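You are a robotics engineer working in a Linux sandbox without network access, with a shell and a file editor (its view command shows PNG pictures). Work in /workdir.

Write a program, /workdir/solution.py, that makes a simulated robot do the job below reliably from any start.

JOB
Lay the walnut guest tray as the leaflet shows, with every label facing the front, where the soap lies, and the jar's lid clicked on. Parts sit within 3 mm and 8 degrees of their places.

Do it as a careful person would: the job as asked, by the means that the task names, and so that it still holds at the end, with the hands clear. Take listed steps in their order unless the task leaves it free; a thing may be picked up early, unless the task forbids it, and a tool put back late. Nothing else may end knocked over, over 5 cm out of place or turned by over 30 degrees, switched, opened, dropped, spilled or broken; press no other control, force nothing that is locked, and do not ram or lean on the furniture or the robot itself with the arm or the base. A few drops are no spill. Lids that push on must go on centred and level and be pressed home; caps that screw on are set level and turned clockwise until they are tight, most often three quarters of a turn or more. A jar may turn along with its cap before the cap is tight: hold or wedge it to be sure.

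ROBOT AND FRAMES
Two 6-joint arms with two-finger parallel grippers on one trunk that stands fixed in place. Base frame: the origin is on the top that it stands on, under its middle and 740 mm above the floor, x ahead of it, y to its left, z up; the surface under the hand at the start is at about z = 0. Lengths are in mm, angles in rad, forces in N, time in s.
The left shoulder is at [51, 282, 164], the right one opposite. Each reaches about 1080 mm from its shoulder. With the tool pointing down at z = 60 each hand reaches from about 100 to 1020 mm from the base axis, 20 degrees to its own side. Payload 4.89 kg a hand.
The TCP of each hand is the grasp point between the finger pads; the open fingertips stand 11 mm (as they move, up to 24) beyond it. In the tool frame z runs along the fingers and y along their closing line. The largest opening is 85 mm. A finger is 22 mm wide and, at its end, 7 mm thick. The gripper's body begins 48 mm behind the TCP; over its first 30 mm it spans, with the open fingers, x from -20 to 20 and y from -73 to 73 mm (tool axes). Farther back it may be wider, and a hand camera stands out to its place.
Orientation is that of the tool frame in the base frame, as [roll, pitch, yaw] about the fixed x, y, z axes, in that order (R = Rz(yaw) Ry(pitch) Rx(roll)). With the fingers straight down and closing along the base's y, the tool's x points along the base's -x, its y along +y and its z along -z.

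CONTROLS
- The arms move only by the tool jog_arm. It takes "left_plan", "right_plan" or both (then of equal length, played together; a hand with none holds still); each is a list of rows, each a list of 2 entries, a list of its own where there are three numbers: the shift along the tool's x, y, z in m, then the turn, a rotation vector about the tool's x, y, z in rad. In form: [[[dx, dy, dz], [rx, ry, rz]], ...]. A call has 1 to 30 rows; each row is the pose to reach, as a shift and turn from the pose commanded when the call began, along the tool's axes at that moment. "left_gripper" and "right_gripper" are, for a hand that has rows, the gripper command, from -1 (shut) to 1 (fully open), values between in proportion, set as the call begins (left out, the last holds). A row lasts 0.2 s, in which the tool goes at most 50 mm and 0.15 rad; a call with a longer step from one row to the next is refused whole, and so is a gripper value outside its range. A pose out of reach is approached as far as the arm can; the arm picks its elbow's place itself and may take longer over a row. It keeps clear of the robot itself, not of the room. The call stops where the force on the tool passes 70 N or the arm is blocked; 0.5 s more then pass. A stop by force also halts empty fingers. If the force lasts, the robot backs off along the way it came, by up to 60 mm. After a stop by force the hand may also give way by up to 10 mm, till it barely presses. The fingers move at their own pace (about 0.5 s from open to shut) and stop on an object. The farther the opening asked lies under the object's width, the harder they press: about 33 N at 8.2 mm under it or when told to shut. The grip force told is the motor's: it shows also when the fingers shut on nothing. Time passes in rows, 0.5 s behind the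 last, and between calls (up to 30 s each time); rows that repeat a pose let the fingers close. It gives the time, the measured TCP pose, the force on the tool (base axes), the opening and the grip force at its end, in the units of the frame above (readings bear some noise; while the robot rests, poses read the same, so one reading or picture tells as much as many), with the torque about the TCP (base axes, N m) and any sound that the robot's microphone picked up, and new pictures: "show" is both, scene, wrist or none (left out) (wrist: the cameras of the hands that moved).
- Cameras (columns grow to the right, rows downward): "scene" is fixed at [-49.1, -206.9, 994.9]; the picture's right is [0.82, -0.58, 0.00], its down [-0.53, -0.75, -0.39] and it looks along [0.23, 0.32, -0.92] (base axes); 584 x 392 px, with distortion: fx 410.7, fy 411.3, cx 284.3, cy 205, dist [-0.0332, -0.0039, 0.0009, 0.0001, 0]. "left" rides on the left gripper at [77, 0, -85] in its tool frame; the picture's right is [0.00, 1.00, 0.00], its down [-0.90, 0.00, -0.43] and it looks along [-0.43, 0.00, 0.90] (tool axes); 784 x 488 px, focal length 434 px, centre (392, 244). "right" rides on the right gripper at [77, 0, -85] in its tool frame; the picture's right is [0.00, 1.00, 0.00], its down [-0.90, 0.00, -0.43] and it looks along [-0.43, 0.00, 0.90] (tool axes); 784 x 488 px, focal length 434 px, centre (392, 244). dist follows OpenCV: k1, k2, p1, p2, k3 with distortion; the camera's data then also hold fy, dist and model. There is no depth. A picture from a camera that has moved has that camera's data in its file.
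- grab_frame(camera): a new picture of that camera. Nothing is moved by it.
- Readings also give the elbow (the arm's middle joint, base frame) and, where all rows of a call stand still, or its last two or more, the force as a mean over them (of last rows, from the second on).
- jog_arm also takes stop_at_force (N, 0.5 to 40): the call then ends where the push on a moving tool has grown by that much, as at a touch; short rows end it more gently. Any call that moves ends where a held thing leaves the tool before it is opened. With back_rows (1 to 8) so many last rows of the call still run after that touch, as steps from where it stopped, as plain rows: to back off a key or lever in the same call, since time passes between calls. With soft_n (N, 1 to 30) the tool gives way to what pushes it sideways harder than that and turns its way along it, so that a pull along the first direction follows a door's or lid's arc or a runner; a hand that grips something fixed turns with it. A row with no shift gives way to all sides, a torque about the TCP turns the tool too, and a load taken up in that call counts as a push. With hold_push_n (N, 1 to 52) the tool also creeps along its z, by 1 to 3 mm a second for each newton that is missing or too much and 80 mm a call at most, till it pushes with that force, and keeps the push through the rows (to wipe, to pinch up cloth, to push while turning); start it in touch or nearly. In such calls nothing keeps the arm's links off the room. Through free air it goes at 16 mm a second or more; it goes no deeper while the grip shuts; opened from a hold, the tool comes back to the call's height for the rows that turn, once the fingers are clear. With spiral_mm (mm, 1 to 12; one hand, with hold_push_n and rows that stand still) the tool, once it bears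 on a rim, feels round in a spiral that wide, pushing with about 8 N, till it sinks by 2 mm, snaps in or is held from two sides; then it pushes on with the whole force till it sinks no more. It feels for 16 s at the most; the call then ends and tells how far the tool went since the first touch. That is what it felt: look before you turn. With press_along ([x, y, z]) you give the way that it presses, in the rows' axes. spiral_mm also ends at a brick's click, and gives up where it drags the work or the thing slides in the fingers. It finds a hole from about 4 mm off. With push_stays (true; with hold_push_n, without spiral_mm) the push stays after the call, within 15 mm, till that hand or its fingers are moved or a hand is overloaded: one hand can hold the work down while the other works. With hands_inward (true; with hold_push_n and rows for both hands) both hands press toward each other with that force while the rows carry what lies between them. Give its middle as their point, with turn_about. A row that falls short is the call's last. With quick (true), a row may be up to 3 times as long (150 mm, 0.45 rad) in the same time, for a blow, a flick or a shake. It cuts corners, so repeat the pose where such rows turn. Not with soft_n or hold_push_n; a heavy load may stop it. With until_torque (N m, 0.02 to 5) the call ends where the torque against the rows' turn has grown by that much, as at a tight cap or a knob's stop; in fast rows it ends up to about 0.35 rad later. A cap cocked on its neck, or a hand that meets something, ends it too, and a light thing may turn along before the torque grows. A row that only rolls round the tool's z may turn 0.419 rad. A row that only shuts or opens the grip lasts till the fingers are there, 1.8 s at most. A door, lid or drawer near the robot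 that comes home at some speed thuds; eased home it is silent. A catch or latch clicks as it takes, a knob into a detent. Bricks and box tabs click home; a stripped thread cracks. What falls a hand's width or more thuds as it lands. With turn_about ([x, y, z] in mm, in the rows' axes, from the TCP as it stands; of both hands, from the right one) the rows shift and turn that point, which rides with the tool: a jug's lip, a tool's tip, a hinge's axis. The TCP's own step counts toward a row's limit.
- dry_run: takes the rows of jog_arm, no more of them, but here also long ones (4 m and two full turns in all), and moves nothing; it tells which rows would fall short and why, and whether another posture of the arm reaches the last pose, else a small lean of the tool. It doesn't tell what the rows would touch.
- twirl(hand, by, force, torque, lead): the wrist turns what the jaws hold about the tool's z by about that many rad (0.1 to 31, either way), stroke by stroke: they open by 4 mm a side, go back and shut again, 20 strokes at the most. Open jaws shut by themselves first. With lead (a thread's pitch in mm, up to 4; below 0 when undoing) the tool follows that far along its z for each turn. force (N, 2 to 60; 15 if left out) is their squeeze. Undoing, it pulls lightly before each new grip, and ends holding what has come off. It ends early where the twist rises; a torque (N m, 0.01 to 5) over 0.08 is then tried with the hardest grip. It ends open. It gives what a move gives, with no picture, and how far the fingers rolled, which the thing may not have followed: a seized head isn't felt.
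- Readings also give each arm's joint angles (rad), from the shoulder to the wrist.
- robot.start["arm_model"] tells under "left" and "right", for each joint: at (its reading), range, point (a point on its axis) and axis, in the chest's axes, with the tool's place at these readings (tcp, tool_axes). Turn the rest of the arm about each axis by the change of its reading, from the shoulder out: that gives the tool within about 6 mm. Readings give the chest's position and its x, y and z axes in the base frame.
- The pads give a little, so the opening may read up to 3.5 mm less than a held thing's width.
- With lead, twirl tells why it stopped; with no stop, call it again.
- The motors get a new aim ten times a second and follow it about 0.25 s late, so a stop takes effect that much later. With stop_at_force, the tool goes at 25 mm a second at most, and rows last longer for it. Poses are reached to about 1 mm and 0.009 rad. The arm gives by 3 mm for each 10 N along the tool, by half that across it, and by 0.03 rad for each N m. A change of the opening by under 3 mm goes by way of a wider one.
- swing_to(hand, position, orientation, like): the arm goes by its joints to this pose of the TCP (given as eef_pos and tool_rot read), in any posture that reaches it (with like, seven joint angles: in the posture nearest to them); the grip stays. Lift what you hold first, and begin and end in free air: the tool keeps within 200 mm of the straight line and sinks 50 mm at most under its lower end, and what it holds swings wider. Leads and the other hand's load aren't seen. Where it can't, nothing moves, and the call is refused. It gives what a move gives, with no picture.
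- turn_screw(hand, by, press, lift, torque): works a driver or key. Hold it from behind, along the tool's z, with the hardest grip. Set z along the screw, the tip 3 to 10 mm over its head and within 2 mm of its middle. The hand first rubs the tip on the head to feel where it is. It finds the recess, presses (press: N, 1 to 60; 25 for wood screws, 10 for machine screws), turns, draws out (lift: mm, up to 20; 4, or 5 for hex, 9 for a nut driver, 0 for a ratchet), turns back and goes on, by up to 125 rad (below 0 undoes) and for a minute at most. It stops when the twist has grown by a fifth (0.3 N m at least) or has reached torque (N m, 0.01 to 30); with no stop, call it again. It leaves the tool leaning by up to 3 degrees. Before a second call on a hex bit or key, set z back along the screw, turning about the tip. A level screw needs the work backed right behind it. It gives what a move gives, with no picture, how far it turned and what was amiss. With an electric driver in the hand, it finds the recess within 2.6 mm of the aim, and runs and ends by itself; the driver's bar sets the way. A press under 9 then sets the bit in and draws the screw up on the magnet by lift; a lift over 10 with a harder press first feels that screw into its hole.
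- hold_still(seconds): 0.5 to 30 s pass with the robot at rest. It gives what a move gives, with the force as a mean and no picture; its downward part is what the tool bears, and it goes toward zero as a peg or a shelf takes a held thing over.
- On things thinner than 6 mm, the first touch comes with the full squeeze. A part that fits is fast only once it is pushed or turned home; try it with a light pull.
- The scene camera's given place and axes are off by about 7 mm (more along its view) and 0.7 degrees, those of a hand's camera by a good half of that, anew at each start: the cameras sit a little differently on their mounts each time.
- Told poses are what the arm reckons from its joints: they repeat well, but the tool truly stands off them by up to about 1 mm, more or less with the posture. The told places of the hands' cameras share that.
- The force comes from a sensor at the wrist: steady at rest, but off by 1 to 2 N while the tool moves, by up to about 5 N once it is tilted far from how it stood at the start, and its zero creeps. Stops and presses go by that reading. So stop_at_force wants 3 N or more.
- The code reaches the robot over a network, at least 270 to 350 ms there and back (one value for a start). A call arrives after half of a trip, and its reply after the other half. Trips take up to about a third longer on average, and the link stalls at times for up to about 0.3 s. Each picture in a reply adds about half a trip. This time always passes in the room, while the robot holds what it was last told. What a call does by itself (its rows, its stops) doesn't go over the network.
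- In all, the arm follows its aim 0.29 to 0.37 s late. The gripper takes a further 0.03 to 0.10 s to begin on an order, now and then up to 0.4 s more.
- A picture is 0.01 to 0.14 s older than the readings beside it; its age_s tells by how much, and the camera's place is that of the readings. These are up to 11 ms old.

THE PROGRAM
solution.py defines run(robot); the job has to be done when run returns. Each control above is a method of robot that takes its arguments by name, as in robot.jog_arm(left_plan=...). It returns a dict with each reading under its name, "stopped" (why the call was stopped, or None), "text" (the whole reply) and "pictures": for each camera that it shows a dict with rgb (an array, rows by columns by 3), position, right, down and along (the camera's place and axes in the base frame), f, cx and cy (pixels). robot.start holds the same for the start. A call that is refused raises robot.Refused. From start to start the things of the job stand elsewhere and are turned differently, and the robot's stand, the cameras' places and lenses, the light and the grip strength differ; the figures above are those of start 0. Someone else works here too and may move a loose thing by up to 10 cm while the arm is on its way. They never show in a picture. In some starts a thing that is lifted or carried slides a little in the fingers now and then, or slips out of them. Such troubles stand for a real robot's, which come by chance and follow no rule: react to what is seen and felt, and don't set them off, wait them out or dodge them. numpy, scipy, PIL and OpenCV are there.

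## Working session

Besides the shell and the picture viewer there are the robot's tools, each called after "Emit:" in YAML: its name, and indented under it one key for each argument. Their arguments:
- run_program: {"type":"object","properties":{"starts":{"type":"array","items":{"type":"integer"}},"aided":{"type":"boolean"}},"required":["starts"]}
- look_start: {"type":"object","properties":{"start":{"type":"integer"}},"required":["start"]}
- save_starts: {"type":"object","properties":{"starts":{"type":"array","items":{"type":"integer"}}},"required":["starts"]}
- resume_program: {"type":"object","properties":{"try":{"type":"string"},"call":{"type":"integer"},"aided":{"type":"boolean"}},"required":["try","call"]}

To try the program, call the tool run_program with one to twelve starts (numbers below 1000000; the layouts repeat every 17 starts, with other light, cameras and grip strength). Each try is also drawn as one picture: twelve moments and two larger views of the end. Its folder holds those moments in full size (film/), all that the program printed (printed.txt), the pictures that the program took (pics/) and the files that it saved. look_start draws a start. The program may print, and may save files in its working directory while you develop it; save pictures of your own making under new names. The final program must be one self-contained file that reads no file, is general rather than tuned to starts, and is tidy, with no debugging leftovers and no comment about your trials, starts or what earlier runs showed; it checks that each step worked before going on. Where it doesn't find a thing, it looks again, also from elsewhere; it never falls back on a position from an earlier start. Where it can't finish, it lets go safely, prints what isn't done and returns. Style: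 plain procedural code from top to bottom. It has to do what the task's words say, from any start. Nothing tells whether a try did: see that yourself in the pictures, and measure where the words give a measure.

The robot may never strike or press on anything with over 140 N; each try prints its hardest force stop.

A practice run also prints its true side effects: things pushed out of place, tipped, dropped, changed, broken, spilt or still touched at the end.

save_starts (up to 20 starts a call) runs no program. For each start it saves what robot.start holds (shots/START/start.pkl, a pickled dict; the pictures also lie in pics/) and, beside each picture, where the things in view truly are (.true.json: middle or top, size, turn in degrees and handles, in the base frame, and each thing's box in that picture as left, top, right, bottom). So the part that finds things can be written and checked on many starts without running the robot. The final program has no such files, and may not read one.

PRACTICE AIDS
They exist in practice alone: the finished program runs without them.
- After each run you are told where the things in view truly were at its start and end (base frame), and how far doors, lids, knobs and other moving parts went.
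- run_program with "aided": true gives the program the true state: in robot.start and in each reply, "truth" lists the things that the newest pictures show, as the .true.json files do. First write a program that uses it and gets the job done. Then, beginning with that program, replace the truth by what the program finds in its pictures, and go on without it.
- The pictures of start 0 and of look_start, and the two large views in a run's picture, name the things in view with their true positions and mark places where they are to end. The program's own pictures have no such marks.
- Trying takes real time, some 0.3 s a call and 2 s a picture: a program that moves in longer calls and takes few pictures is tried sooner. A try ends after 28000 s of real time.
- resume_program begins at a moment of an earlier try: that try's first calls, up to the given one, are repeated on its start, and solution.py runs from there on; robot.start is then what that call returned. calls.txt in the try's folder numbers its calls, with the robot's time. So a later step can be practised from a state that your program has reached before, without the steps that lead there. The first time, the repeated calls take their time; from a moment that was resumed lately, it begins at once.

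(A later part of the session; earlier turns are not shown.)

```bash
cd /workdir && cat src/e_find.py
```

```text
# ---------------------------------------------------------------------------------- finding things

SIGHT_RANGE = 720.0
FAR_SLIDE = 10.0
EDGES_IF_TOPPLED = 0.87
SEARCH_STEP = dict.fromkeys(PARTS, 4.0) | {"tray": 12.0, "supply": 12.0, "leaflet": 16.0}
LOOKS_THE_SAME = {"lotion": 4, "rinse": 4, "tray": 1, "leaflet": 1, "jar": 0, "lid": 0}
FEATURES_NEEDED = dict.fromkeys(THINGS, (0.8, 0.25)) | {
    "leaflet": (0.7, 0.55), "tray": (0.85, 0.4), "supply": (0.75, 0.45), "lotion": (0.75, 0.3), "jar": (0.65, 0.5)}


def middle_of(name, frame):
    return apply(frame, DRAWINGS[name][0][0].mean(0))


def turn_step(name):
    """The turn that moves a thing's far corners by about a search step."""
    return 0.25 if name in PARTS else 1.5 * SEARCH_STEP[name] / np.linalg.norm(DRAWINGS[name][0][0][:, :2], axis=1).max()


def sweep(view, name, frame, shifts, depths, blur):
    """How well a view shows a thing at `frame` moved by each of the shifts, give or take `blur` mm."""
    points, outward, colours = outline(view, name, frame, 80 if name in PARTS else 140)
    if len(points) == 0:
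        return np.zeros(len(shifts))
    across = project(view, points + outward)[0] - project(view, points)[0]
    across = across * blur + unit(across) * 1.2
    pixels, depth = project(view, points + shifts[:, None])
    limit = np.subtract(view["size"], 1)
    inner, outer = (np.clip(pixels + side * across + 0.5, 0, limit).astype(int) @ (1, view["size"][0]) for side in (-1, 1))
    column, row = np.moveaxis(np.clip(pixels / 4 + 0.5, 0, limit // 4).astype(int), -1, 0)
    seen = trust(view, outward) * (depth > 20) * (depth < depths[row, column] + 3)
    signal, matches = view["signal"].reshape(-1, 3), view["matches"].reshape(len(COLOUR_INDEX), -1)
    first, second = signal[inner], signal[outer]
    hollow = OUTWARD_RISE[colours] > 0
    contrast = np.where(hollow, (second - first)[..., 0], np.linalg.norm(first - second, axis=-1))
    contrast /= (first[..., 0] + second[..., 0]) / 2 + 25
    merit = (1 + 2 * hollow) * contrast / (np.abs(contrast) + 0.12) + matches[colours, inner] - 0.8 * matches[colours, outer]
    return (seen * merit).sum(1) / (0.6 * seen.sum(1) + 0.4 * trust(view, outward).sum())


def home_in(view, name, frame, depths, reach):
    """The best pose of a thing that may have moved on the level by `reach` mm and turned a little."""
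    round_and_upright = LOOKS_THE_SAME.get(name) == 0 and abs(frame[2, 2]) > 0.99
    while reach > 1.5:
        step = reach / 3
        shifts = np.pad(np.mgrid[-3:4, -3:4].reshape(2, -1).T * step, ((0, 0), (0, 1)))
        turns = np.array([0] if round_and_upright else [0, -1, 1, -2, 2]) * turn_step(name) * step / SEARCH_STEP[name]
        middle = pose(middle_of(name, frame))
        frames = middle @ pose(yaw=turns) @ inverse(middle) @ frame
        scores = np.array([sweep(view, name, turned, shifts, depths, 0.6 * step) for turned in frames])
        turn, shift = np.unravel_index(np.argmax(scores - 1e-3 * np.linalg.norm(shifts, axis=1) / step), scores.shape)
        frame, reach = pose(shifts[shift]) @ frames[turn], step
    return frame


def ground(cell, name, spots):
    """The heights on which a thing would rest at these spots."""
    heights = np.zeros(len(spots))
    for base, half, height in (("supply", SUPPLY_HALF, SUPPLY_FLOOR), ("tray", TRAY_BLOCK[:2], TRAY_TOP)):
        if name in PARTS and base in cell["poses"]:
            heights[(np.abs(apply(inverse(cell["poses"][base]), spots)[:, :2]) < half).all(1)] = height
    return heights


def lying_ways(name):
    """The ways in which a part may lie after a fall, as (turn, how many headings look the same)."""
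    if name == "lid":
        return [(pose(roll=np.pi), 0)]
    if name in LOOKS_THE_SAME:
        return [(pose(pitch=np.pi / 2), 1)]
    return [(pose(pitch=np.pi / 2), 2), (pose(roll=np.pi / 2), 2)]


def grounded(name, turn):
    """A turned part with its middle over the origin and its lowest point on the ground."""
    corners = apply(turn, hull_points(name))
    return pose(-np.r_[middle_of(name, turn)[:2], corners[:, 2].min()]) @ turn


def rests(name, toppled):
    """The ways in which a thing may stand or lie on a level top, as far as its outline tells them apart."""
    ways = [(np.eye(4), LOOKS_THE_SAME.get(name, 2))]
    for turn, sides in [(grounded(name, turn), sides) for turn, sides in lying_ways(name)] if toppled else ways:
        period = 2 * np.pi / max(sides, 1)
        for yaw in np.linspace(0, period, int(period / turn_step(name)) + 1 if sides else 1, endpoint=False):
            yield pose(yaw=yaw) @ turn


def proposals(cell, view, name, depths, toppled=False):
    """The most promising poses of a thing anywhere on the counter."""
    step, eye = SEARCH_STEP[name], camera_of(view)[:3, 3]
    spots = np.pad(np.mgrid[-260:620:step, -620:620:step].reshape(2, -1).T, ((0, 0), (0, 1)))
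    spots[:, 2] = ground(cell, name, spots)
    spots = spots[np.linalg.norm(spots - eye, axis=1) < (SIGHT_RANGE if name in PARTS and view["camera"] in HANDS else 2000)]
    patches = [(corners.mean(0), cv2.distanceTransform(np.uint8(view["matches"][COLOUR_INDEX[colour]] < 0.6), cv2.DIST_L2, 3))
               for corners, colour, _ in DRAWINGS[name] if colour in COLOURS]
    found = []
    for rest in rests(name, toppled):
        chosen = spots
        for middle, gaps in patches:
            pixels, depth = project(view, chosen + apply(rest, middle))
            column, row = np.clip(pixels, 0, np.subtract(view["size"], 1)).astype(int).T
            gap = (gaps[row, column] + np.linalg.norm(pixels - np.c_[column, row], axis=1)) * depth / view["focal"][0]
            near, hidden = gap < 3.5 * step, depth > depths[row // 4, column // 4]
            chosen = chosen[(depth > 20) & (near & ~hidden if name in PARTS else near | hidden & (middle is not patches[0][0]))]
        tiles = chosen[:, :2] // (16 * step) @ (1, 1000)
        for tile in np.unique(tiles):
            centre = chosen[tiles == tile].mean(0)
            scores = sweep(view, name, pose(centre) @ rest, chosen[tiles == tile] - centre, depths, 0.7 * step)
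            found.append((scores.max(), pose(chosen[tiles == tile][scores.argmax()]) @ rest))
    best = []
    for score, frame in sorted(found, key=lambda entry: -entry[0]):
        if len(best) < 4 and score > 0.25 and all(np.abs(change_of(inverse(frame) @ other) / np.repeat(
                [step, turn_step(name)], 3)).max() > 2.5 for other in best):
            best.append(frame)
    return best


def doubt_from(cell, view, name, frame):
    """How far off (mm) this view may place a thing: the more so, the farther away and the lower the camera is."""
    ray = camera_of(view)[:3, 3] - middle_of(name, frame)
    return cell["errors"][view["camera"]] * np.linalg.norm(ray) / np.sqrt(max(unit(ray)[2], 0.2))


def flattened(name, before, after):
    """The second pose with the height and the lean of the first."""
    start, end = middle_of(name, before), middle_of(name, after)
    return pose((*end[:2], start[2]), yaw_of(after @ inverse(before))) @ pose(-start) @ before


def refine(cell, view, name, frame, depths, reach):
    """A thing's pose near `frame`, and what the view shows of it there."""
    hiders, doubt, fallen = things(cell, [name]), doubt_from(cell, view, name, frame), name in cell["fallen"]
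    start = home_in(view, name, frame, depths, reach)
    lean = 0.15 if fallen else doubt / 1000
    size = np.linalg.norm(np.ptp(project(view, apply(start, DRAWINGS[name][0][0]))[0], axis=0))
    reaches = np.geomspace(np.clip(cell["errors"][view["camera"]] * size, 4, 12), 1.5, 6)
    fitted = fit([view], name, start, hiders, (6, 6, 6 if fallen else doubt / 2, lean, lean, 0.2), None, reaches)
    seen, edges, colour = judge(view, name, fitted, hiders)
    least_edges, least_colour = FEATURES_NEEDED[name]
    least_seen, least_edges = (0.4, least_edges) if frame[2, 2] > 0.7 else (0.6, EDGES_IF_TOPPLED)
    level = flattened(name, start, fitted)
    return dict(frame=level, fitted=fitted, seen=seen,
                merit=edges + 0.3 * (colour + seen) - fallen * gap_between(name, level, fitted) / 60,
                shown=seen > least_seen and edges > least_edges and colour > least_colour, sharp=seen > 0.6 and edges > 0.9,
                missing=edges < least_edges - 0.25 or (edges < 0.9 and colour < least_colour / 3))


def find(cell, view, name, depths):
    """The best sighting of a thing anywhere in the view, or None."""
    frames = proposals(cell, view, name, depths)
    if name in cell["fallen"]:
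        frames += proposals(cell, view, name, depths, True)
        frames += [place_of(cell, name)] if ("jar" if name == "lid" else "tray") in cell["poses"] else []
    taken = things(cell, [name, "tray", "supply"]) + MAST + PEDESTALS["left"] + PEDESTALS["right"]
    sightings = [refine(cell, view, name, frame, depths, 1.2 * SEARCH_STEP[name]) for frame in frames]
    sightings = [sighting for sighting in sightings if sighting["shown"] and (
        name not in PARTS or distance(middle_of(name, sighting["frame"]), taken) > -2)]
    return max(sightings, key=lambda sighting: sighting["merit"] + 0.08 * sighting["frame"][2, 2], default=None)


def gap_between(name, first, second):
    """How far the corners of a thing lie apart in two poses."""
    corners = DRAWINGS[name][0][0]
    return np.linalg.norm(apply(first, corners) - apply(second, corners), axis=1).max()


def set_pose(cell, name, frame, doubt):
    """Note a thing's pose; the parts laid in the guest tray go with it."""
    if name == "tray":
        for part in cell["placed"]:
            cell["poses"][part] = frame @ inverse(cell["poses"]["tray"]) @ cell["poses"][part]
    cell["poses"][name], cell["doubts"][name] = frame, doubt


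def lose(cell, name, frame):
    """Note that a thing is no longer where it was last known to be; one that a hand came near may have fallen."""
    if name in cell["examined"]:
        cell["fallen"][name] = frame
    cell["poses"].pop(name, None)
    cell["examined"].discard(name)
    cell["placed"].discard(name)
    cell["last seen"][name] = frame


def put_on_ground(cell, name):
    """Correct a part's height by what is now known of the ground under it."""
    frame = cell["poses"][name]
    step = ground(cell, name, middle_of(name, frame)[None])[0] - apply(frame, hull_points(name))[:, 2].min()
    set_pose(cell, name, raised(frame, step), cell["doubts"][name] + abs(step))


def follow(cell, view, name, robot_depths):
    """Bring what is known of one thing up to date with a view."""
    if name in PARTS and name in cell["poses"] and name not in cell["examined"] and name not in cell["fallen"]:
        put_on_ground(cell, name)
    known = cell["poses"].get(name)
    expected = 1.0 if known is None else judge(view, name, known, things(cell, [name]))[0]
    if expected < 0.4:
        return
    depths = np.minimum(robot_depths, depth_picture(view, things(cell, [name])))
    if known is not None:
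        doubt, near = cell["doubts"][name], doubt_from(cell, view, name, known)
        sighting = refine(cell, view, name, known, depths, doubt + near + 3)
        if sighting["shown"] or sighting["sharp"]:
            view["shown"][name] = sighting
            fresh = near / sighting["seen"]
            if fresh < 1.3 * doubt or gap_between(name, known, sighting["frame"]) > 1.5 * (doubt + fresh):
                set_pose(cell, name, sighting["frame"], fresh)
        if not sighting["missing"] or expected < 0.6 or near > max(doubt, 9) or name == "leaflet":
            return
    sighting = find(cell, view, name, depths)
    if sighting is not None:
        view["shown"][name] = sighting
        cell["examined"].discard(name)
        set_pose(cell, name, sighting["frame"], doubt_from(cell, view, name, sighting["frame"]) / sighting["seen"])
    elif known is not None and name in PARTS:
        lose(cell, name, known)


def follow_held(cell, view, hand):
    """Measure how the part that a hand holds has slid between the pads and, if that is far, how it has turned."""
    (name, in_hand), tool = cell["held"][hand], view["tool"]
    between_fingers, hiders = view | {"blockers": [], "closing line": tool[:3, 1]}, things(cell, ["tray", "supply", "leaflet"])
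    depths, level = depth_picture(between_fingers, hiders), tool @ pose(pitch=np.arctan2(-tool[2, 0], -tool[2, 2]))
    pads = pose((0, 0, tip_reach(held_width(cell, hand)) - PAD_MIDDLE))
    for turns, aside, limit in ((np.zeros(1), 3, FAR_SLIDE), (np.arange(-8, 9) / 10, 6, np.inf)):
        shifts = np.mgrid[-aside:aside + 0.1:1.0, -1.6:1.7:0.8, -3:30:1.0].reshape(3, -1).T
        starts, costs = tool @ pads @ pose(pitch=turns) @ inverse(pads) @ in_hand, np.abs(shifts) @ (0.02, 0, 0.004)
        shifts = shifts @ level[:3, :3].T
        scores = np.array([sweep(between_fingers, name, start, shifts, depths, 0.4) for start in starts]) - costs
        turn, shift = np.unravel_index(scores.argmax(), scores.shape)
        frame = fit([between_fingers], name, pose(shifts[shift]) @ starts[turn], hiders,
                    (0.3, 1, 1.5, 0.003, 0.008, 0.003), level, (5, 4, 3, 2.5, 2, 2))
        _, edges, colour = judge(between_fingers, name, frame, hiders)
        if edges > 0.45 and colour > 0.15 and gap_between(name, tool @ in_hand, frame) < limit:
            cell["held"][hand] = name, inverse(tool) @ frame
            view["shown"][name] = dict(frame=frame)
            break
    view["blockers"] += [(*shape[:3], 1.5) for shape in solids_of(name, tool @ cell["held"][hand][1])]


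def follow_tray(cell, view):
    """Correct the guest tray's pose from as much of it as a close view shows."""
    hiders, known = things(cell, ["tray"]), cell["poses"]["tray"]
    fitted = fit([view], "tray", known, hiders, (2, 2, 0.5, 0.001, 0.001, 0.02), None, (8, 6, 4, 3, 2, 2))
    tray = flattened("tray", known, fitted)
    if judge(view, "tray", tray, hiders)[1] > 0.6:
        set_pose(cell, "tray", tray, 1.5)


def study(cell, view):
    """Bring what is known of all the things up to date with a view."""
    prepare(cell, view)
    for hand, held in cell["held"].items():
        if held and hand == view["camera"]:
            follow_held(cell, view, hand)
    robot_depths = depth_picture(view, view["blockers"])
    for name in THINGS:
        if name not in cell["placed"] and name not in [held[0] for held in cell["held"].values() if held]:
            follow(cell, view, name, robot_depths)
    return view


def look(cell, camera):
    return study(cell, snap(cell, camera))


def twins(name):
    """The turns that leave a labelled part's outline as it is."""
    if name in LOOKS_THE_SAME:
        return pose(yaw=np.arange(4) * np.pi / 2)
    middle = pose(middle_of(name, np.eye(4)))
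    return middle @ pose(yaw=np.array([0, np.pi, 0, np.pi]), pitch=np.array([0, 0, np.pi, np.pi])) @ inverse(middle)


def label_in_sight(cell, view, name, frame):
    """The points of a part's label that the view shows, and how good a look at the label that is."""
    half, bottom, top = PARTS[name]["label"]
    x, z = np.mgrid[2 - half:half - 2:7j, bottom + 2:top - 2:7j].reshape(2, -1)
    points = apply(frame, np.c_[x, np.full(len(x), -PARTS[name]["blocks"][0][1] - 0.5), z])
    facing = unit(camera_of(view)[:3, 3] - points.mean(0)) @ -frame[:3, 1]
    points = points[in_sight(view, points, things(cell, [name]))]
    return points, np.clip(facing / 0.2 - 1, 0, 1) * min(len(points) / 25, 1)


def label_evidence(cell, views, name, frame):
    """From 1, where the views show the label at this pose, to -1, where they show a bare side."""
    total, weight = 0.0, 0.0
    for view in views:
        points, worth = label_in_sight(cell, view, name, frame)
        if worth > 0:
            column, row = project(view, points)[0].round().astype(int).T
            matches = view["matches"][:, row, column].mean(1)
            total += worth * (matches[COLOUR_INDEX["black" if name == "lotion" else "pale"]] - matches[COLOUR_INDEX[name]])
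            weight += worth
    return total / max(weight, 0.8)
```

```bash
cd /workdir && cat src/f_search.py src/g_plan.py
```

```text
# ---------------------------------------------------------------------------------- looking about

UNCALIBRATED, ON_TRAY, ON_SUPPLY, SCENE_CALIBRATED = 0.025, 0.004, 0.007, 0.006
SEEN_FROM_A_HAND = 22.0


def counter_grid():
    x, y = np.mgrid[-130:480:25, -500:510:25].reshape(2, -1)
    points = np.c_[x, y, np.full(len(x), 25.0)]
    return points[distance(points, MAST + PEDESTALS["left"] + PEDESTALS["right"]) > 10]


def covered(cell, view, points):
    """At which of these points a part would show in the view."""
    near = np.linalg.norm(points - camera_of(view)[:3, 3], axis=1) < SIGHT_RANGE - 60
    return near & in_sight(view, points, things(cell, [name for name in THINGS if name != "leaflet"]), 25)


def search(cell, names):
    """Look over the counter, first where they were last seen, until a hand's camera has shown these things."""
    points = counter_grid()
    weights = np.ones(len(points))
    for name in names:
        if name in cell["last seen"]:
            weights += 100 * np.exp(-(np.linalg.norm(points[:, :2] - cell["last seen"][name][:2, 3], axis=1) / 130) ** 2)
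            cell["unseen"] = points[weights > 40]
    for attempt in range(16):
        missing = [name for name in names if name not in cell["poses"]]
        vague = [name for name in names if name in PARTS and name not in missing and cell["doubts"][name] > SEEN_FROM_A_HAND]
        if not missing and not (vague and attempt < 8):
            break
        if attempt == 8:
            cell["fallen"] = {name: np.eye(4) for name in missing if name in PARTS} | cell["fallen"]
        if "leaflet" in cell["poses"]:
            cell["floor"] = OVER_THINGS
        weights *= distance(points, things(cell, ["tray", "supply"])) > 0
        spots = np.vstack([points] + [middle_of(name, cell["poses"][name]) for name in vague])
        shares = np.r_[weights / weights.sum() * (4 if missing else 0), np.full(len(vague), 1.0)]
        options = overlooks(cell, "left") + overlooks(cell, "right")
        if attempt > 1:
            options += [option for hand in HANDS for option in viewpoints(
                cell, hand, spots[cell["random"].choice(len(spots), p=shares / shares.sum())], (380, 450))]
        view = go_and_look(cell, options, lambda view: shares[covered(cell, view, spots)].sum())
        if view is not None:
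            weights[covered(cell, view, points)] *= 0.2
            cell["unseen"] = cell["unseen"][~covered(cell, view, cell["unseen"])]
    cell["unseen"] = points[:0]
    return all(name in cell["poses"] for name in names)


def share_in_sight(cell, view, name, frame, border=4):
    return in_sight(view, outline(view, name, frame, 40)[0], things(cell, [name]), border).sum() / 40


def solve_mount(cell, views, name):
    """The mount of a camera and the pose of a thing with which all its views of that thing agree."""
    known, doubt, hiders = cell["poses"][name], cell["doubts"][name], things(cell, [name])
    spread = np.array([doubt, doubt, 0.5, 0.001, 0.001, doubt / 100, 5, 5, 5, 0.012, 0.012, 0.012])
    change, prior = np.zeros(12), np.diag(4 / spread ** 2)
    seen = [fit([view], name, view["shown"][name]["fitted"], hiders, (10, 10, 10, 0.03, 0.03, 0.1)) for view in views]
    terms = [edge_terms(view, name, frame, hiders, 1.5) for view, frame in zip(views, seen)]
    for _ in range(4):
        normal, right, misses = prior.copy(), -prior @ change, []
        for view, fitted, (points, gradients, _, weights) in zip(views, seen, terms):
            frame, camera = known @ nudge(change[:6]), view["told"] @ nudge(change[6:])
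            apart = apply(camera @ inverse(camera_of(view)), points) - apply(frame @ inverse(fitted), points)
            offsets = (apart * gradients).sum(1)
            rows = np.c_[by_change(frame, points, gradients), -by_change(camera, points, gradients)]
            normal += rows.T * weights @ rows / 8
            right += rows.T * weights @ offsets / 8
            misses.append(np.sqrt(np.average(offsets ** 2, weights=weights + 1e-9)))
        change += np.linalg.solve(normal, right)
    return nudge(change[6:]), known @ nudge(change[:6]), np.array(misses)


def calibrate(cell, hand, name, error):
    """Find how a hand's camera sits on its mount, from views of one of the trays with the hand turned differently."""
    if name not in cell["poses"] or (hand, name) in cell["given up"]:
        return False
    views, headings = [], []

    def worth(view):
        share, eye = share_in_sight(cell, view, name, cell["poses"][name]), camera_of(view)
        novelty = min([np.linalg.norm(eye[:3, 0] - heading) for heading in headings] + [1.5])
        return (share > 0.55) * (2 + 2 * share + novelty - np.linalg.norm(eye[:3, 3] - cell["poses"][name][:3, 3]) / 300)

    for _ in range(7):
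        view = go_and_look(cell, viewpoints(cell, hand, middle_of(name, cell["poses"][name]), (200, 250, 310, 400)), worth)
        if view is None:
            return False
        headings.append(camera_of(view)[:3, 0])
        if name in view["shown"]:
            views.append(view)
        if len(views) >= 4:
            mount, frame, misses = solve_mount(cell, views, name)
            if misses.max() < 1.5:
                cell["mounts"][hand][:], cell["errors"][hand] = mount, error
                set_pose(cell, name, flattened(name, cell["poses"][name], frame), 300 * error)
                for view in views:
                    study(cell, view)
                return True
            del views[misses.argmax()]
    cell["given up"].add((hand, name))
    return False


def calibrate_hands(cell):
    """Calibrate each hand's camera that still needs it and now can be."""
    for hand in sorted(HANDS, key=lambda hand: cell["poses"]["tray"][1, 3] * MIRROR[hand][1]):
        if cell["errors"][hand] > ON_TRAY and not calibrate(cell, hand, "tray", ON_TRAY):
            if cell["errors"][hand] > ON_SUPPLY:
                calibrate(cell, hand, "supply", ON_SUPPLY)


def calibrated_hands(cell):
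    return [hand for hand in HANDS if cell["errors"][hand] < UNCALIBRATED] or HANDS


def overview(cell):
    """A look from the scene camera with the arms raised, which calibrates it once the guest tray's pose is sure."""
    for hand in HANDS:
        stand_upright(cell, hand)
    view = look(cell, "scene")
    if cell["errors"]["scene"] > SCENE_CALIBRATED and "tray" in view["shown"] and cell["doubts"]["tray"] < 3:
        cell["mounts"]["scene"][:], cell["errors"]["scene"] = solve_mount(cell, [view], "tray")[0], SCENE_CALIBRATED
        study(cell, view)


def sharpen(cell, name):
    """Look from a hand at a large thing, as long as its pose is in doubt."""
    for _ in range(2):
        if cell["doubts"].get(name, 0) > 5:
            frame = cell["poses"][name]
            options = [option for hand in calibrated_hands(cell)
                       for option in overlooks(cell, hand) + viewpoints(cell, hand, middle_of(name, frame), (330, 450))]
            go_and_look(cell, options, lambda view: 6 * share_in_sight(cell, view, name, frame) - 3)


def label_odds(cell, views, name):
    """For each of a part's twin poses, the evidence that it is the true one."""
    frames = cell["poses"][name] @ twins(name)
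    odds = np.array([label_evidence(cell, views, name, frame) for frame in frames])
    was_up = cell["fallen"].get(name, np.eye(4))[:3, 2]
    return odds + np.minimum(frames[:, :3, 2] @ was_up, 0) * (0.6 if name in cell["fallen"] else 2) + 0.05 * np.einsum(
        "kij,ij->k", frames[:, :3, :3], cell["fallen"].get(name, np.zeros((4, 4)))[:3, :3])


def examine(cell, name, taker):
    """Look at a part from close by, best with the hand that is to take it, until its pose and its label's side are certain."""
    views, headings, labelled = [], [], "label" in PARTS[name]
    for attempt in range(10):
        if name not in cell["poses"] and not search(cell, [name]):
            raise Trouble("the %s is nowhere to be seen" % name)
        frame, hiders = cell["poses"][name], things(cell, [name])
        views = [view for view in views if np.linalg.norm(
            middle_of(name, view["shown"][name]["frame"]) - middle_of(name, frame)) < 6]
        odds = label_odds(cell, views, name) if labelled else np.ones(1)
        certain = not labelled or odds.max() > 0.5 or np.sort(odds)[-2] < -0.4 < odds.max()
        if len(views) >= 2 and (certain or attempt > 6):
            lean = 0.2 if name in cell["fallen"] else 0.002
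            fitted = fit(views[-3:], name, views[-1]["shown"][name]["fitted"] if lean > 0.1 else frame, hiders,
                         (4, 4, 40 * lean, lean, lean, 0.1))
            level = flattened(name, frame, fitted)
            best = fitted if gap_between(name, level, fitted) > 3.5 else level
            set_pose(cell, name, best @ twins(name)[label_odds(cell, views, name).argmax()] if labelled else best, 1.0)
            cell["fallen"].pop(name, None)
            cell["examined"].add(name)
            return
        unknown = [] if certain else [frame @ twin for twin, odd in zip(twins(name), odds) if odd > -0.4]
        corners = apply(frame, hull_points(name))

        def worth(view):
            share, ray = in_sight(view, corners, hiders, 20).mean(), camera_of(view)[:3, 3] - corners.mean(0)
            novelty = min([np.linalg.norm(unit(ray) - heading) for heading in headings] + [0.7])
            sides = sum(label_in_sight(cell, view, name, side)[1] for side in unknown)
            closeness = 0.6 * (view["camera"] == taker) - doubt_from(cell, view, name, frame)
            return (share > 0.55) * (2 + 2 * share + 1.5 * novelty + sides + closeness)

        view = go_and_look(cell, [option for hand in calibrated_hands(cell) for option in viewpoints(
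            cell, hand, corners.mean(0), (220, 280, 350, 440))], worth)
        if view is None:
            break
        headings.append(unit(camera_of(view)[:3, 3] - corners.mean(0)))
        if name in view["shown"]:
            views.append(view)
        elif name in cell["poses"] and not views and len(headings) % 3 == 0:
            lose(cell, name, frame)
    raise Trouble("the %s does not show clearly" % name)


# ---------------------------------------------------------------------------------- choosing grips

TILTS = (0.0, 0.3, -0.3, 0.55, -0.55, 0.8, -0.8)
FINGER_PLAY, WIDE_PLAY = 8.0, 13.0
GRIP_GAP = 1.5
SHALLOW_GRIP = 8.0
ROUND_TURNS = np.arange(24) * np.pi / 12


def is_round(name):
    return LOOKS_THE_SAME.get(name) == 0


def place_of(cell, name):
    """Where a part belongs."""
    if name == "lid":
        return raised(cell["poses"]["jar"], JAR_HEIGHT - LID_PLUG)
    return cell["poses"]["tray"] @ pose((*PARTS[name]["place"], POCKET_FLOOR))


def grips(name, frame):
    """The ways to hold a part that rests at `frame`: tool poses in its frame, widths, and (yaw, tilt, tips' height)."""
    half_x, half_y = PARTS[name]["blocks"][0][:2]
    yaws = ROUND_TURNS if is_round(name) else np.arange(4) * np.pi / 2
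    ways = np.array(list(itertools.product(yaws, TILTS, PARTS[name]["grips"])))
    yaw, tilt, height = ways.T
    widths = 2 * np.where(np.abs(np.cos(yaw)) > 0.5, half_y, half_x)
    along, sideways = np.eye(3)[2], np.round(frame[2, :3]) * (1, 1, 0)
    pads = (height + 11 * np.abs(np.sin(tilt)) + PAD_MIDDLE * np.cos(tilt))[:, None] * along
    pads += sideways * max(19 - np.abs(sideways) @ (half_x, half_y, 0), 0)
    tools = pose(pads, yaw, tilt) @ DOWN @ pose((PAD_MIDDLE - tip_reach(widths))[:, None] * along)
    if frame[2, 2] < -0.7:
        tools = pose(along * PARTS[name]["blocks"][0][3]) @ DOWN @ tools
    return tools, widths, ways


def column(tools, name, frame):
    """Tool poses from a hover, in which a part that rested at `frame` clears all others, down to the grip."""
    hover = HOVER - min(apply(frame, hull_points(name))[:, 2].min(), 12)
    return np.stack([raised(tools, height) for height in (hover, 65, 35, 15, 0)], -3)


def grip_gaps(cell, hand, name, frame, in_part, widths):
    """For grips of a part at `frame`, the least gap on the way down to each; -1 where there is no way."""
    tools = frame @ in_part
    joints, reachable = postures(hand, column(tools, name, frame), swing_range(cell, hand))
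    joints, reachable = joints.reshape(len(tools), -1, 6), reachable.reshape(len(tools), -1).all(1)
    reachable &= (np.ptp(joints[..., 5], axis=1) < 1) & (tools[:, 2, 2] < -0.5)
    room, gaps = room_of(cell, [name]), np.full(len(tools), -1.0)
    for width in np.unique(widths[reachable]):
        chosen = reachable & (widths == width)
        around = clearance(hand, joints[chosen].reshape(-1, 6), width + FINGER_PLAY, room).reshape(chosen.sum(), -1)
        balls = hand_balls(width + FINGER_PLAY)
        own = distance(apply(tools[chosen], balls[:, :3]), solids_of(name, frame)) - balls[:, 3]
        closes = clearance(hand, joints[chosen, -1], width, room) > -0.5
        gaps[chosen] = np.where(closes & (own.min(1) > 2), (around - (8, 4, 2, 0, 0)).min(1), -1)
    return gaps


def room_beside(cell, hand, name, table, index):
    """How much room the other arm can leave for one grip of a table."""
    if (hand, index) not in table["rooms"]:
        tools = column(table["frame"] @ table["grips"][index], name, table["frame"])
        options = stand_by(cell, hand, solve(hand, tools)[0], table["widths"][index] + FINGER_PLAY)
        table["rooms"][hand, index] = options[0][0] if options else 0
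    return table["rooms"][hand, index]


def grip_table(cell, name, frame, taken_from=None):
    """The grips of a part at `frame`, with their gaps for each hand; those that have failed get none."""
    in_part, widths, ways = grips(name, frame if taken_from is None else taken_from)
    gaps = {hand: grip_gaps(cell, hand, name, frame, in_part, widths) for hand in HANDS}
    for hand, tool in cell["failed"].get(name, []):
        gaps[hand][np.abs((frame @ in_part - tool)[:, :3] * (1, 1, 1, 0.01)).max((1, 2)) < 0.2] = -1
    return dict(frame=frame, grips=in_part, widths=widths, ways=ways, gaps=gaps, rooms={})


def best_grip(cell, name, start, goal):
    """The best hand and grip to take a part from one pose to another, given as grip tables, or None."""
    ways, may_turn = start["ways"], is_round(name) and start["frame"][2, 2] > 0.7 and start is not goal
    pairs = (ways[:, None, 1:] == ways[:, 1:]).all(2) if may_turn else np.eye(len(ways), dtype=bool)
    costs = 2 * ways[:, 1] ** 2 + ways[:, 2] / 100 + 2 * (PARTS[name]["blocks"][0][3] - ways[:, 2] < SHALLOW_GRIP)
    options, plans = [], []
    for hand in HANDS:
        gaps = start["gaps"][hand], goal["gaps"][hand]
        for first, second in np.argwhere(pairs & (np.minimum.outer(*gaps) > GRIP_GAP)):
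            cost = costs[first] + 3 / gaps[0][first] + 3 / gaps[1][second] + 40 * cell["errors"][hand]
            options.append((cost, hand, first, second))
    for cost, hand, first, second in sorted(options):
        if plans and cost > min(plan["cost"] for plan in plans):
            break
        room = room_beside(cell, hand, name, start, first)
        room = room and min(room, room_beside(cell, hand, name, goal, second))
        if room > 0:
            plans.append(dict(name=name, hand=hand, grip=start["grips"][first], width=start["widths"][first],
                              cost=cost + 12 / room - 0.4))
    return min(plans, key=lambda plan: plan["cost"], default=None)


def free_spots(cell, name, turn=np.eye(4)):
    """Poses on the open counter between the things, where a part can be set down for a new grip."""
    x, y = np.mgrid[-60:400:15, -400:400:15].reshape(2, -1)
    spots = np.c_[x, y, np.full(len(x), 3.0)]
    counter = cv2.convexHull(np.array(cell["stood"], np.float32))
    spots = spots[[cv2.pointPolygonTest(counter, (float(x), float(y)), False) >= 0 for x, y, _ in spots]]
    solids = room_of(cell, [name]) + MAST + PEDESTALS["left"] + PEDESTALS["right"]
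    low, high = distance(spots, solids, 70), distance(spots + (0, 0, 60), solids, 110)
    room = np.minimum(low + 40, high) * (low > np.linalg.norm(apply(turn, hull_points(name))[:, :2], axis=1).max() + 8)
    chosen = []
    for index in np.argsort(-room)[:np.count_nonzero(room)]:
        if all(np.linalg.norm(spots[index] - spot) > 45 for spot in chosen):
            chosen.append(spots[index])
    return [pose((*spot[:2], 0), yaw) @ turn for spot in chosen[:8] for yaw in np.arange(0, 2 * np.pi, np.pi / 3)]


def is_within_reach(cell, name):
    """Whether a part can be gripped both where it is and in its place."""
    tables = (grip_table(cell, name, frame) for frame in (cell["poses"][name], place_of(cell, name)))
    return all(best_grip(cell, name, table, table) for table in tables)


def plans_to_spots(cell, start, name, turn=np.eye(4)):
    """Plans that take a part from the pose of a grip table to one free spot after another."""
    for spot in free_spots(cell, name, turn):
        plan = best_grip(cell, name, start, grip_table(cell, name, spot, start["frame"]))
        if plan:
            yield dict(plan, spot=spot)


def plan_move(cell, name):
    """A hand and grip that take a part to its place, or else to a spot from which another grip does better."""
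    if not is_within_reach(cell, name):
        return None
    frame = cell["poses"][name]
    start, goal = grip_table(cell, name, frame), grip_table(cell, name, place_of(cell, name))
    if frame[2, 2] < -0.7:
        return next(plans_to_spots(cell, start, name, grounded(name, lying_ways(name)[0][0])), None)
    direct = frame[2, 2] > 0.7 and best_grip(cell, name, start, goal)
    if direct and direct["cost"] < 2.4:
        return direct
    plans = [direct] if direct else []
    for first in plans_to_spots(cell, start, name):
        second = best_grip(cell, name, grip_table(cell, name, first["spot"]), goal)
        if second:
            plans.append(dict(first, cost=first["cost"] + second["cost"] + 0.3))
        if len(plans) > 5:
            break
    return min(plans, key=lambda plan: plan["cost"], default=None)


def supposing(cell, changes):
    """The cell as it would be with some parts elsewhere, or gone where their pose is None."""
    return cell | {"poses": {name: frame for name, frame in (cell["poses"] | changes).items() if frame is not None}}


def plan_clearing(cell, name):
    """A plan that sets aside one of the fewest loose parts that keep the hands from this one, or None."""
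    loose = [part for part in PARTS if part != name and part in cell["poses"] and part not in cell["placed"]]
    for group in itertools.chain(*(itertools.combinations(loose, count) for count in (1, 2))):
        gone = dict.fromkeys(group)
        for part in group if is_within_reach(supposing(cell, gone), name) else ():
            for plan in plans_to_spots(cell, grip_table(cell, part, cell["poses"][part]), part):
                if is_within_reach(supposing(cell, gone | {part: plan["spot"]}), name):
                    return plan
    return None
```

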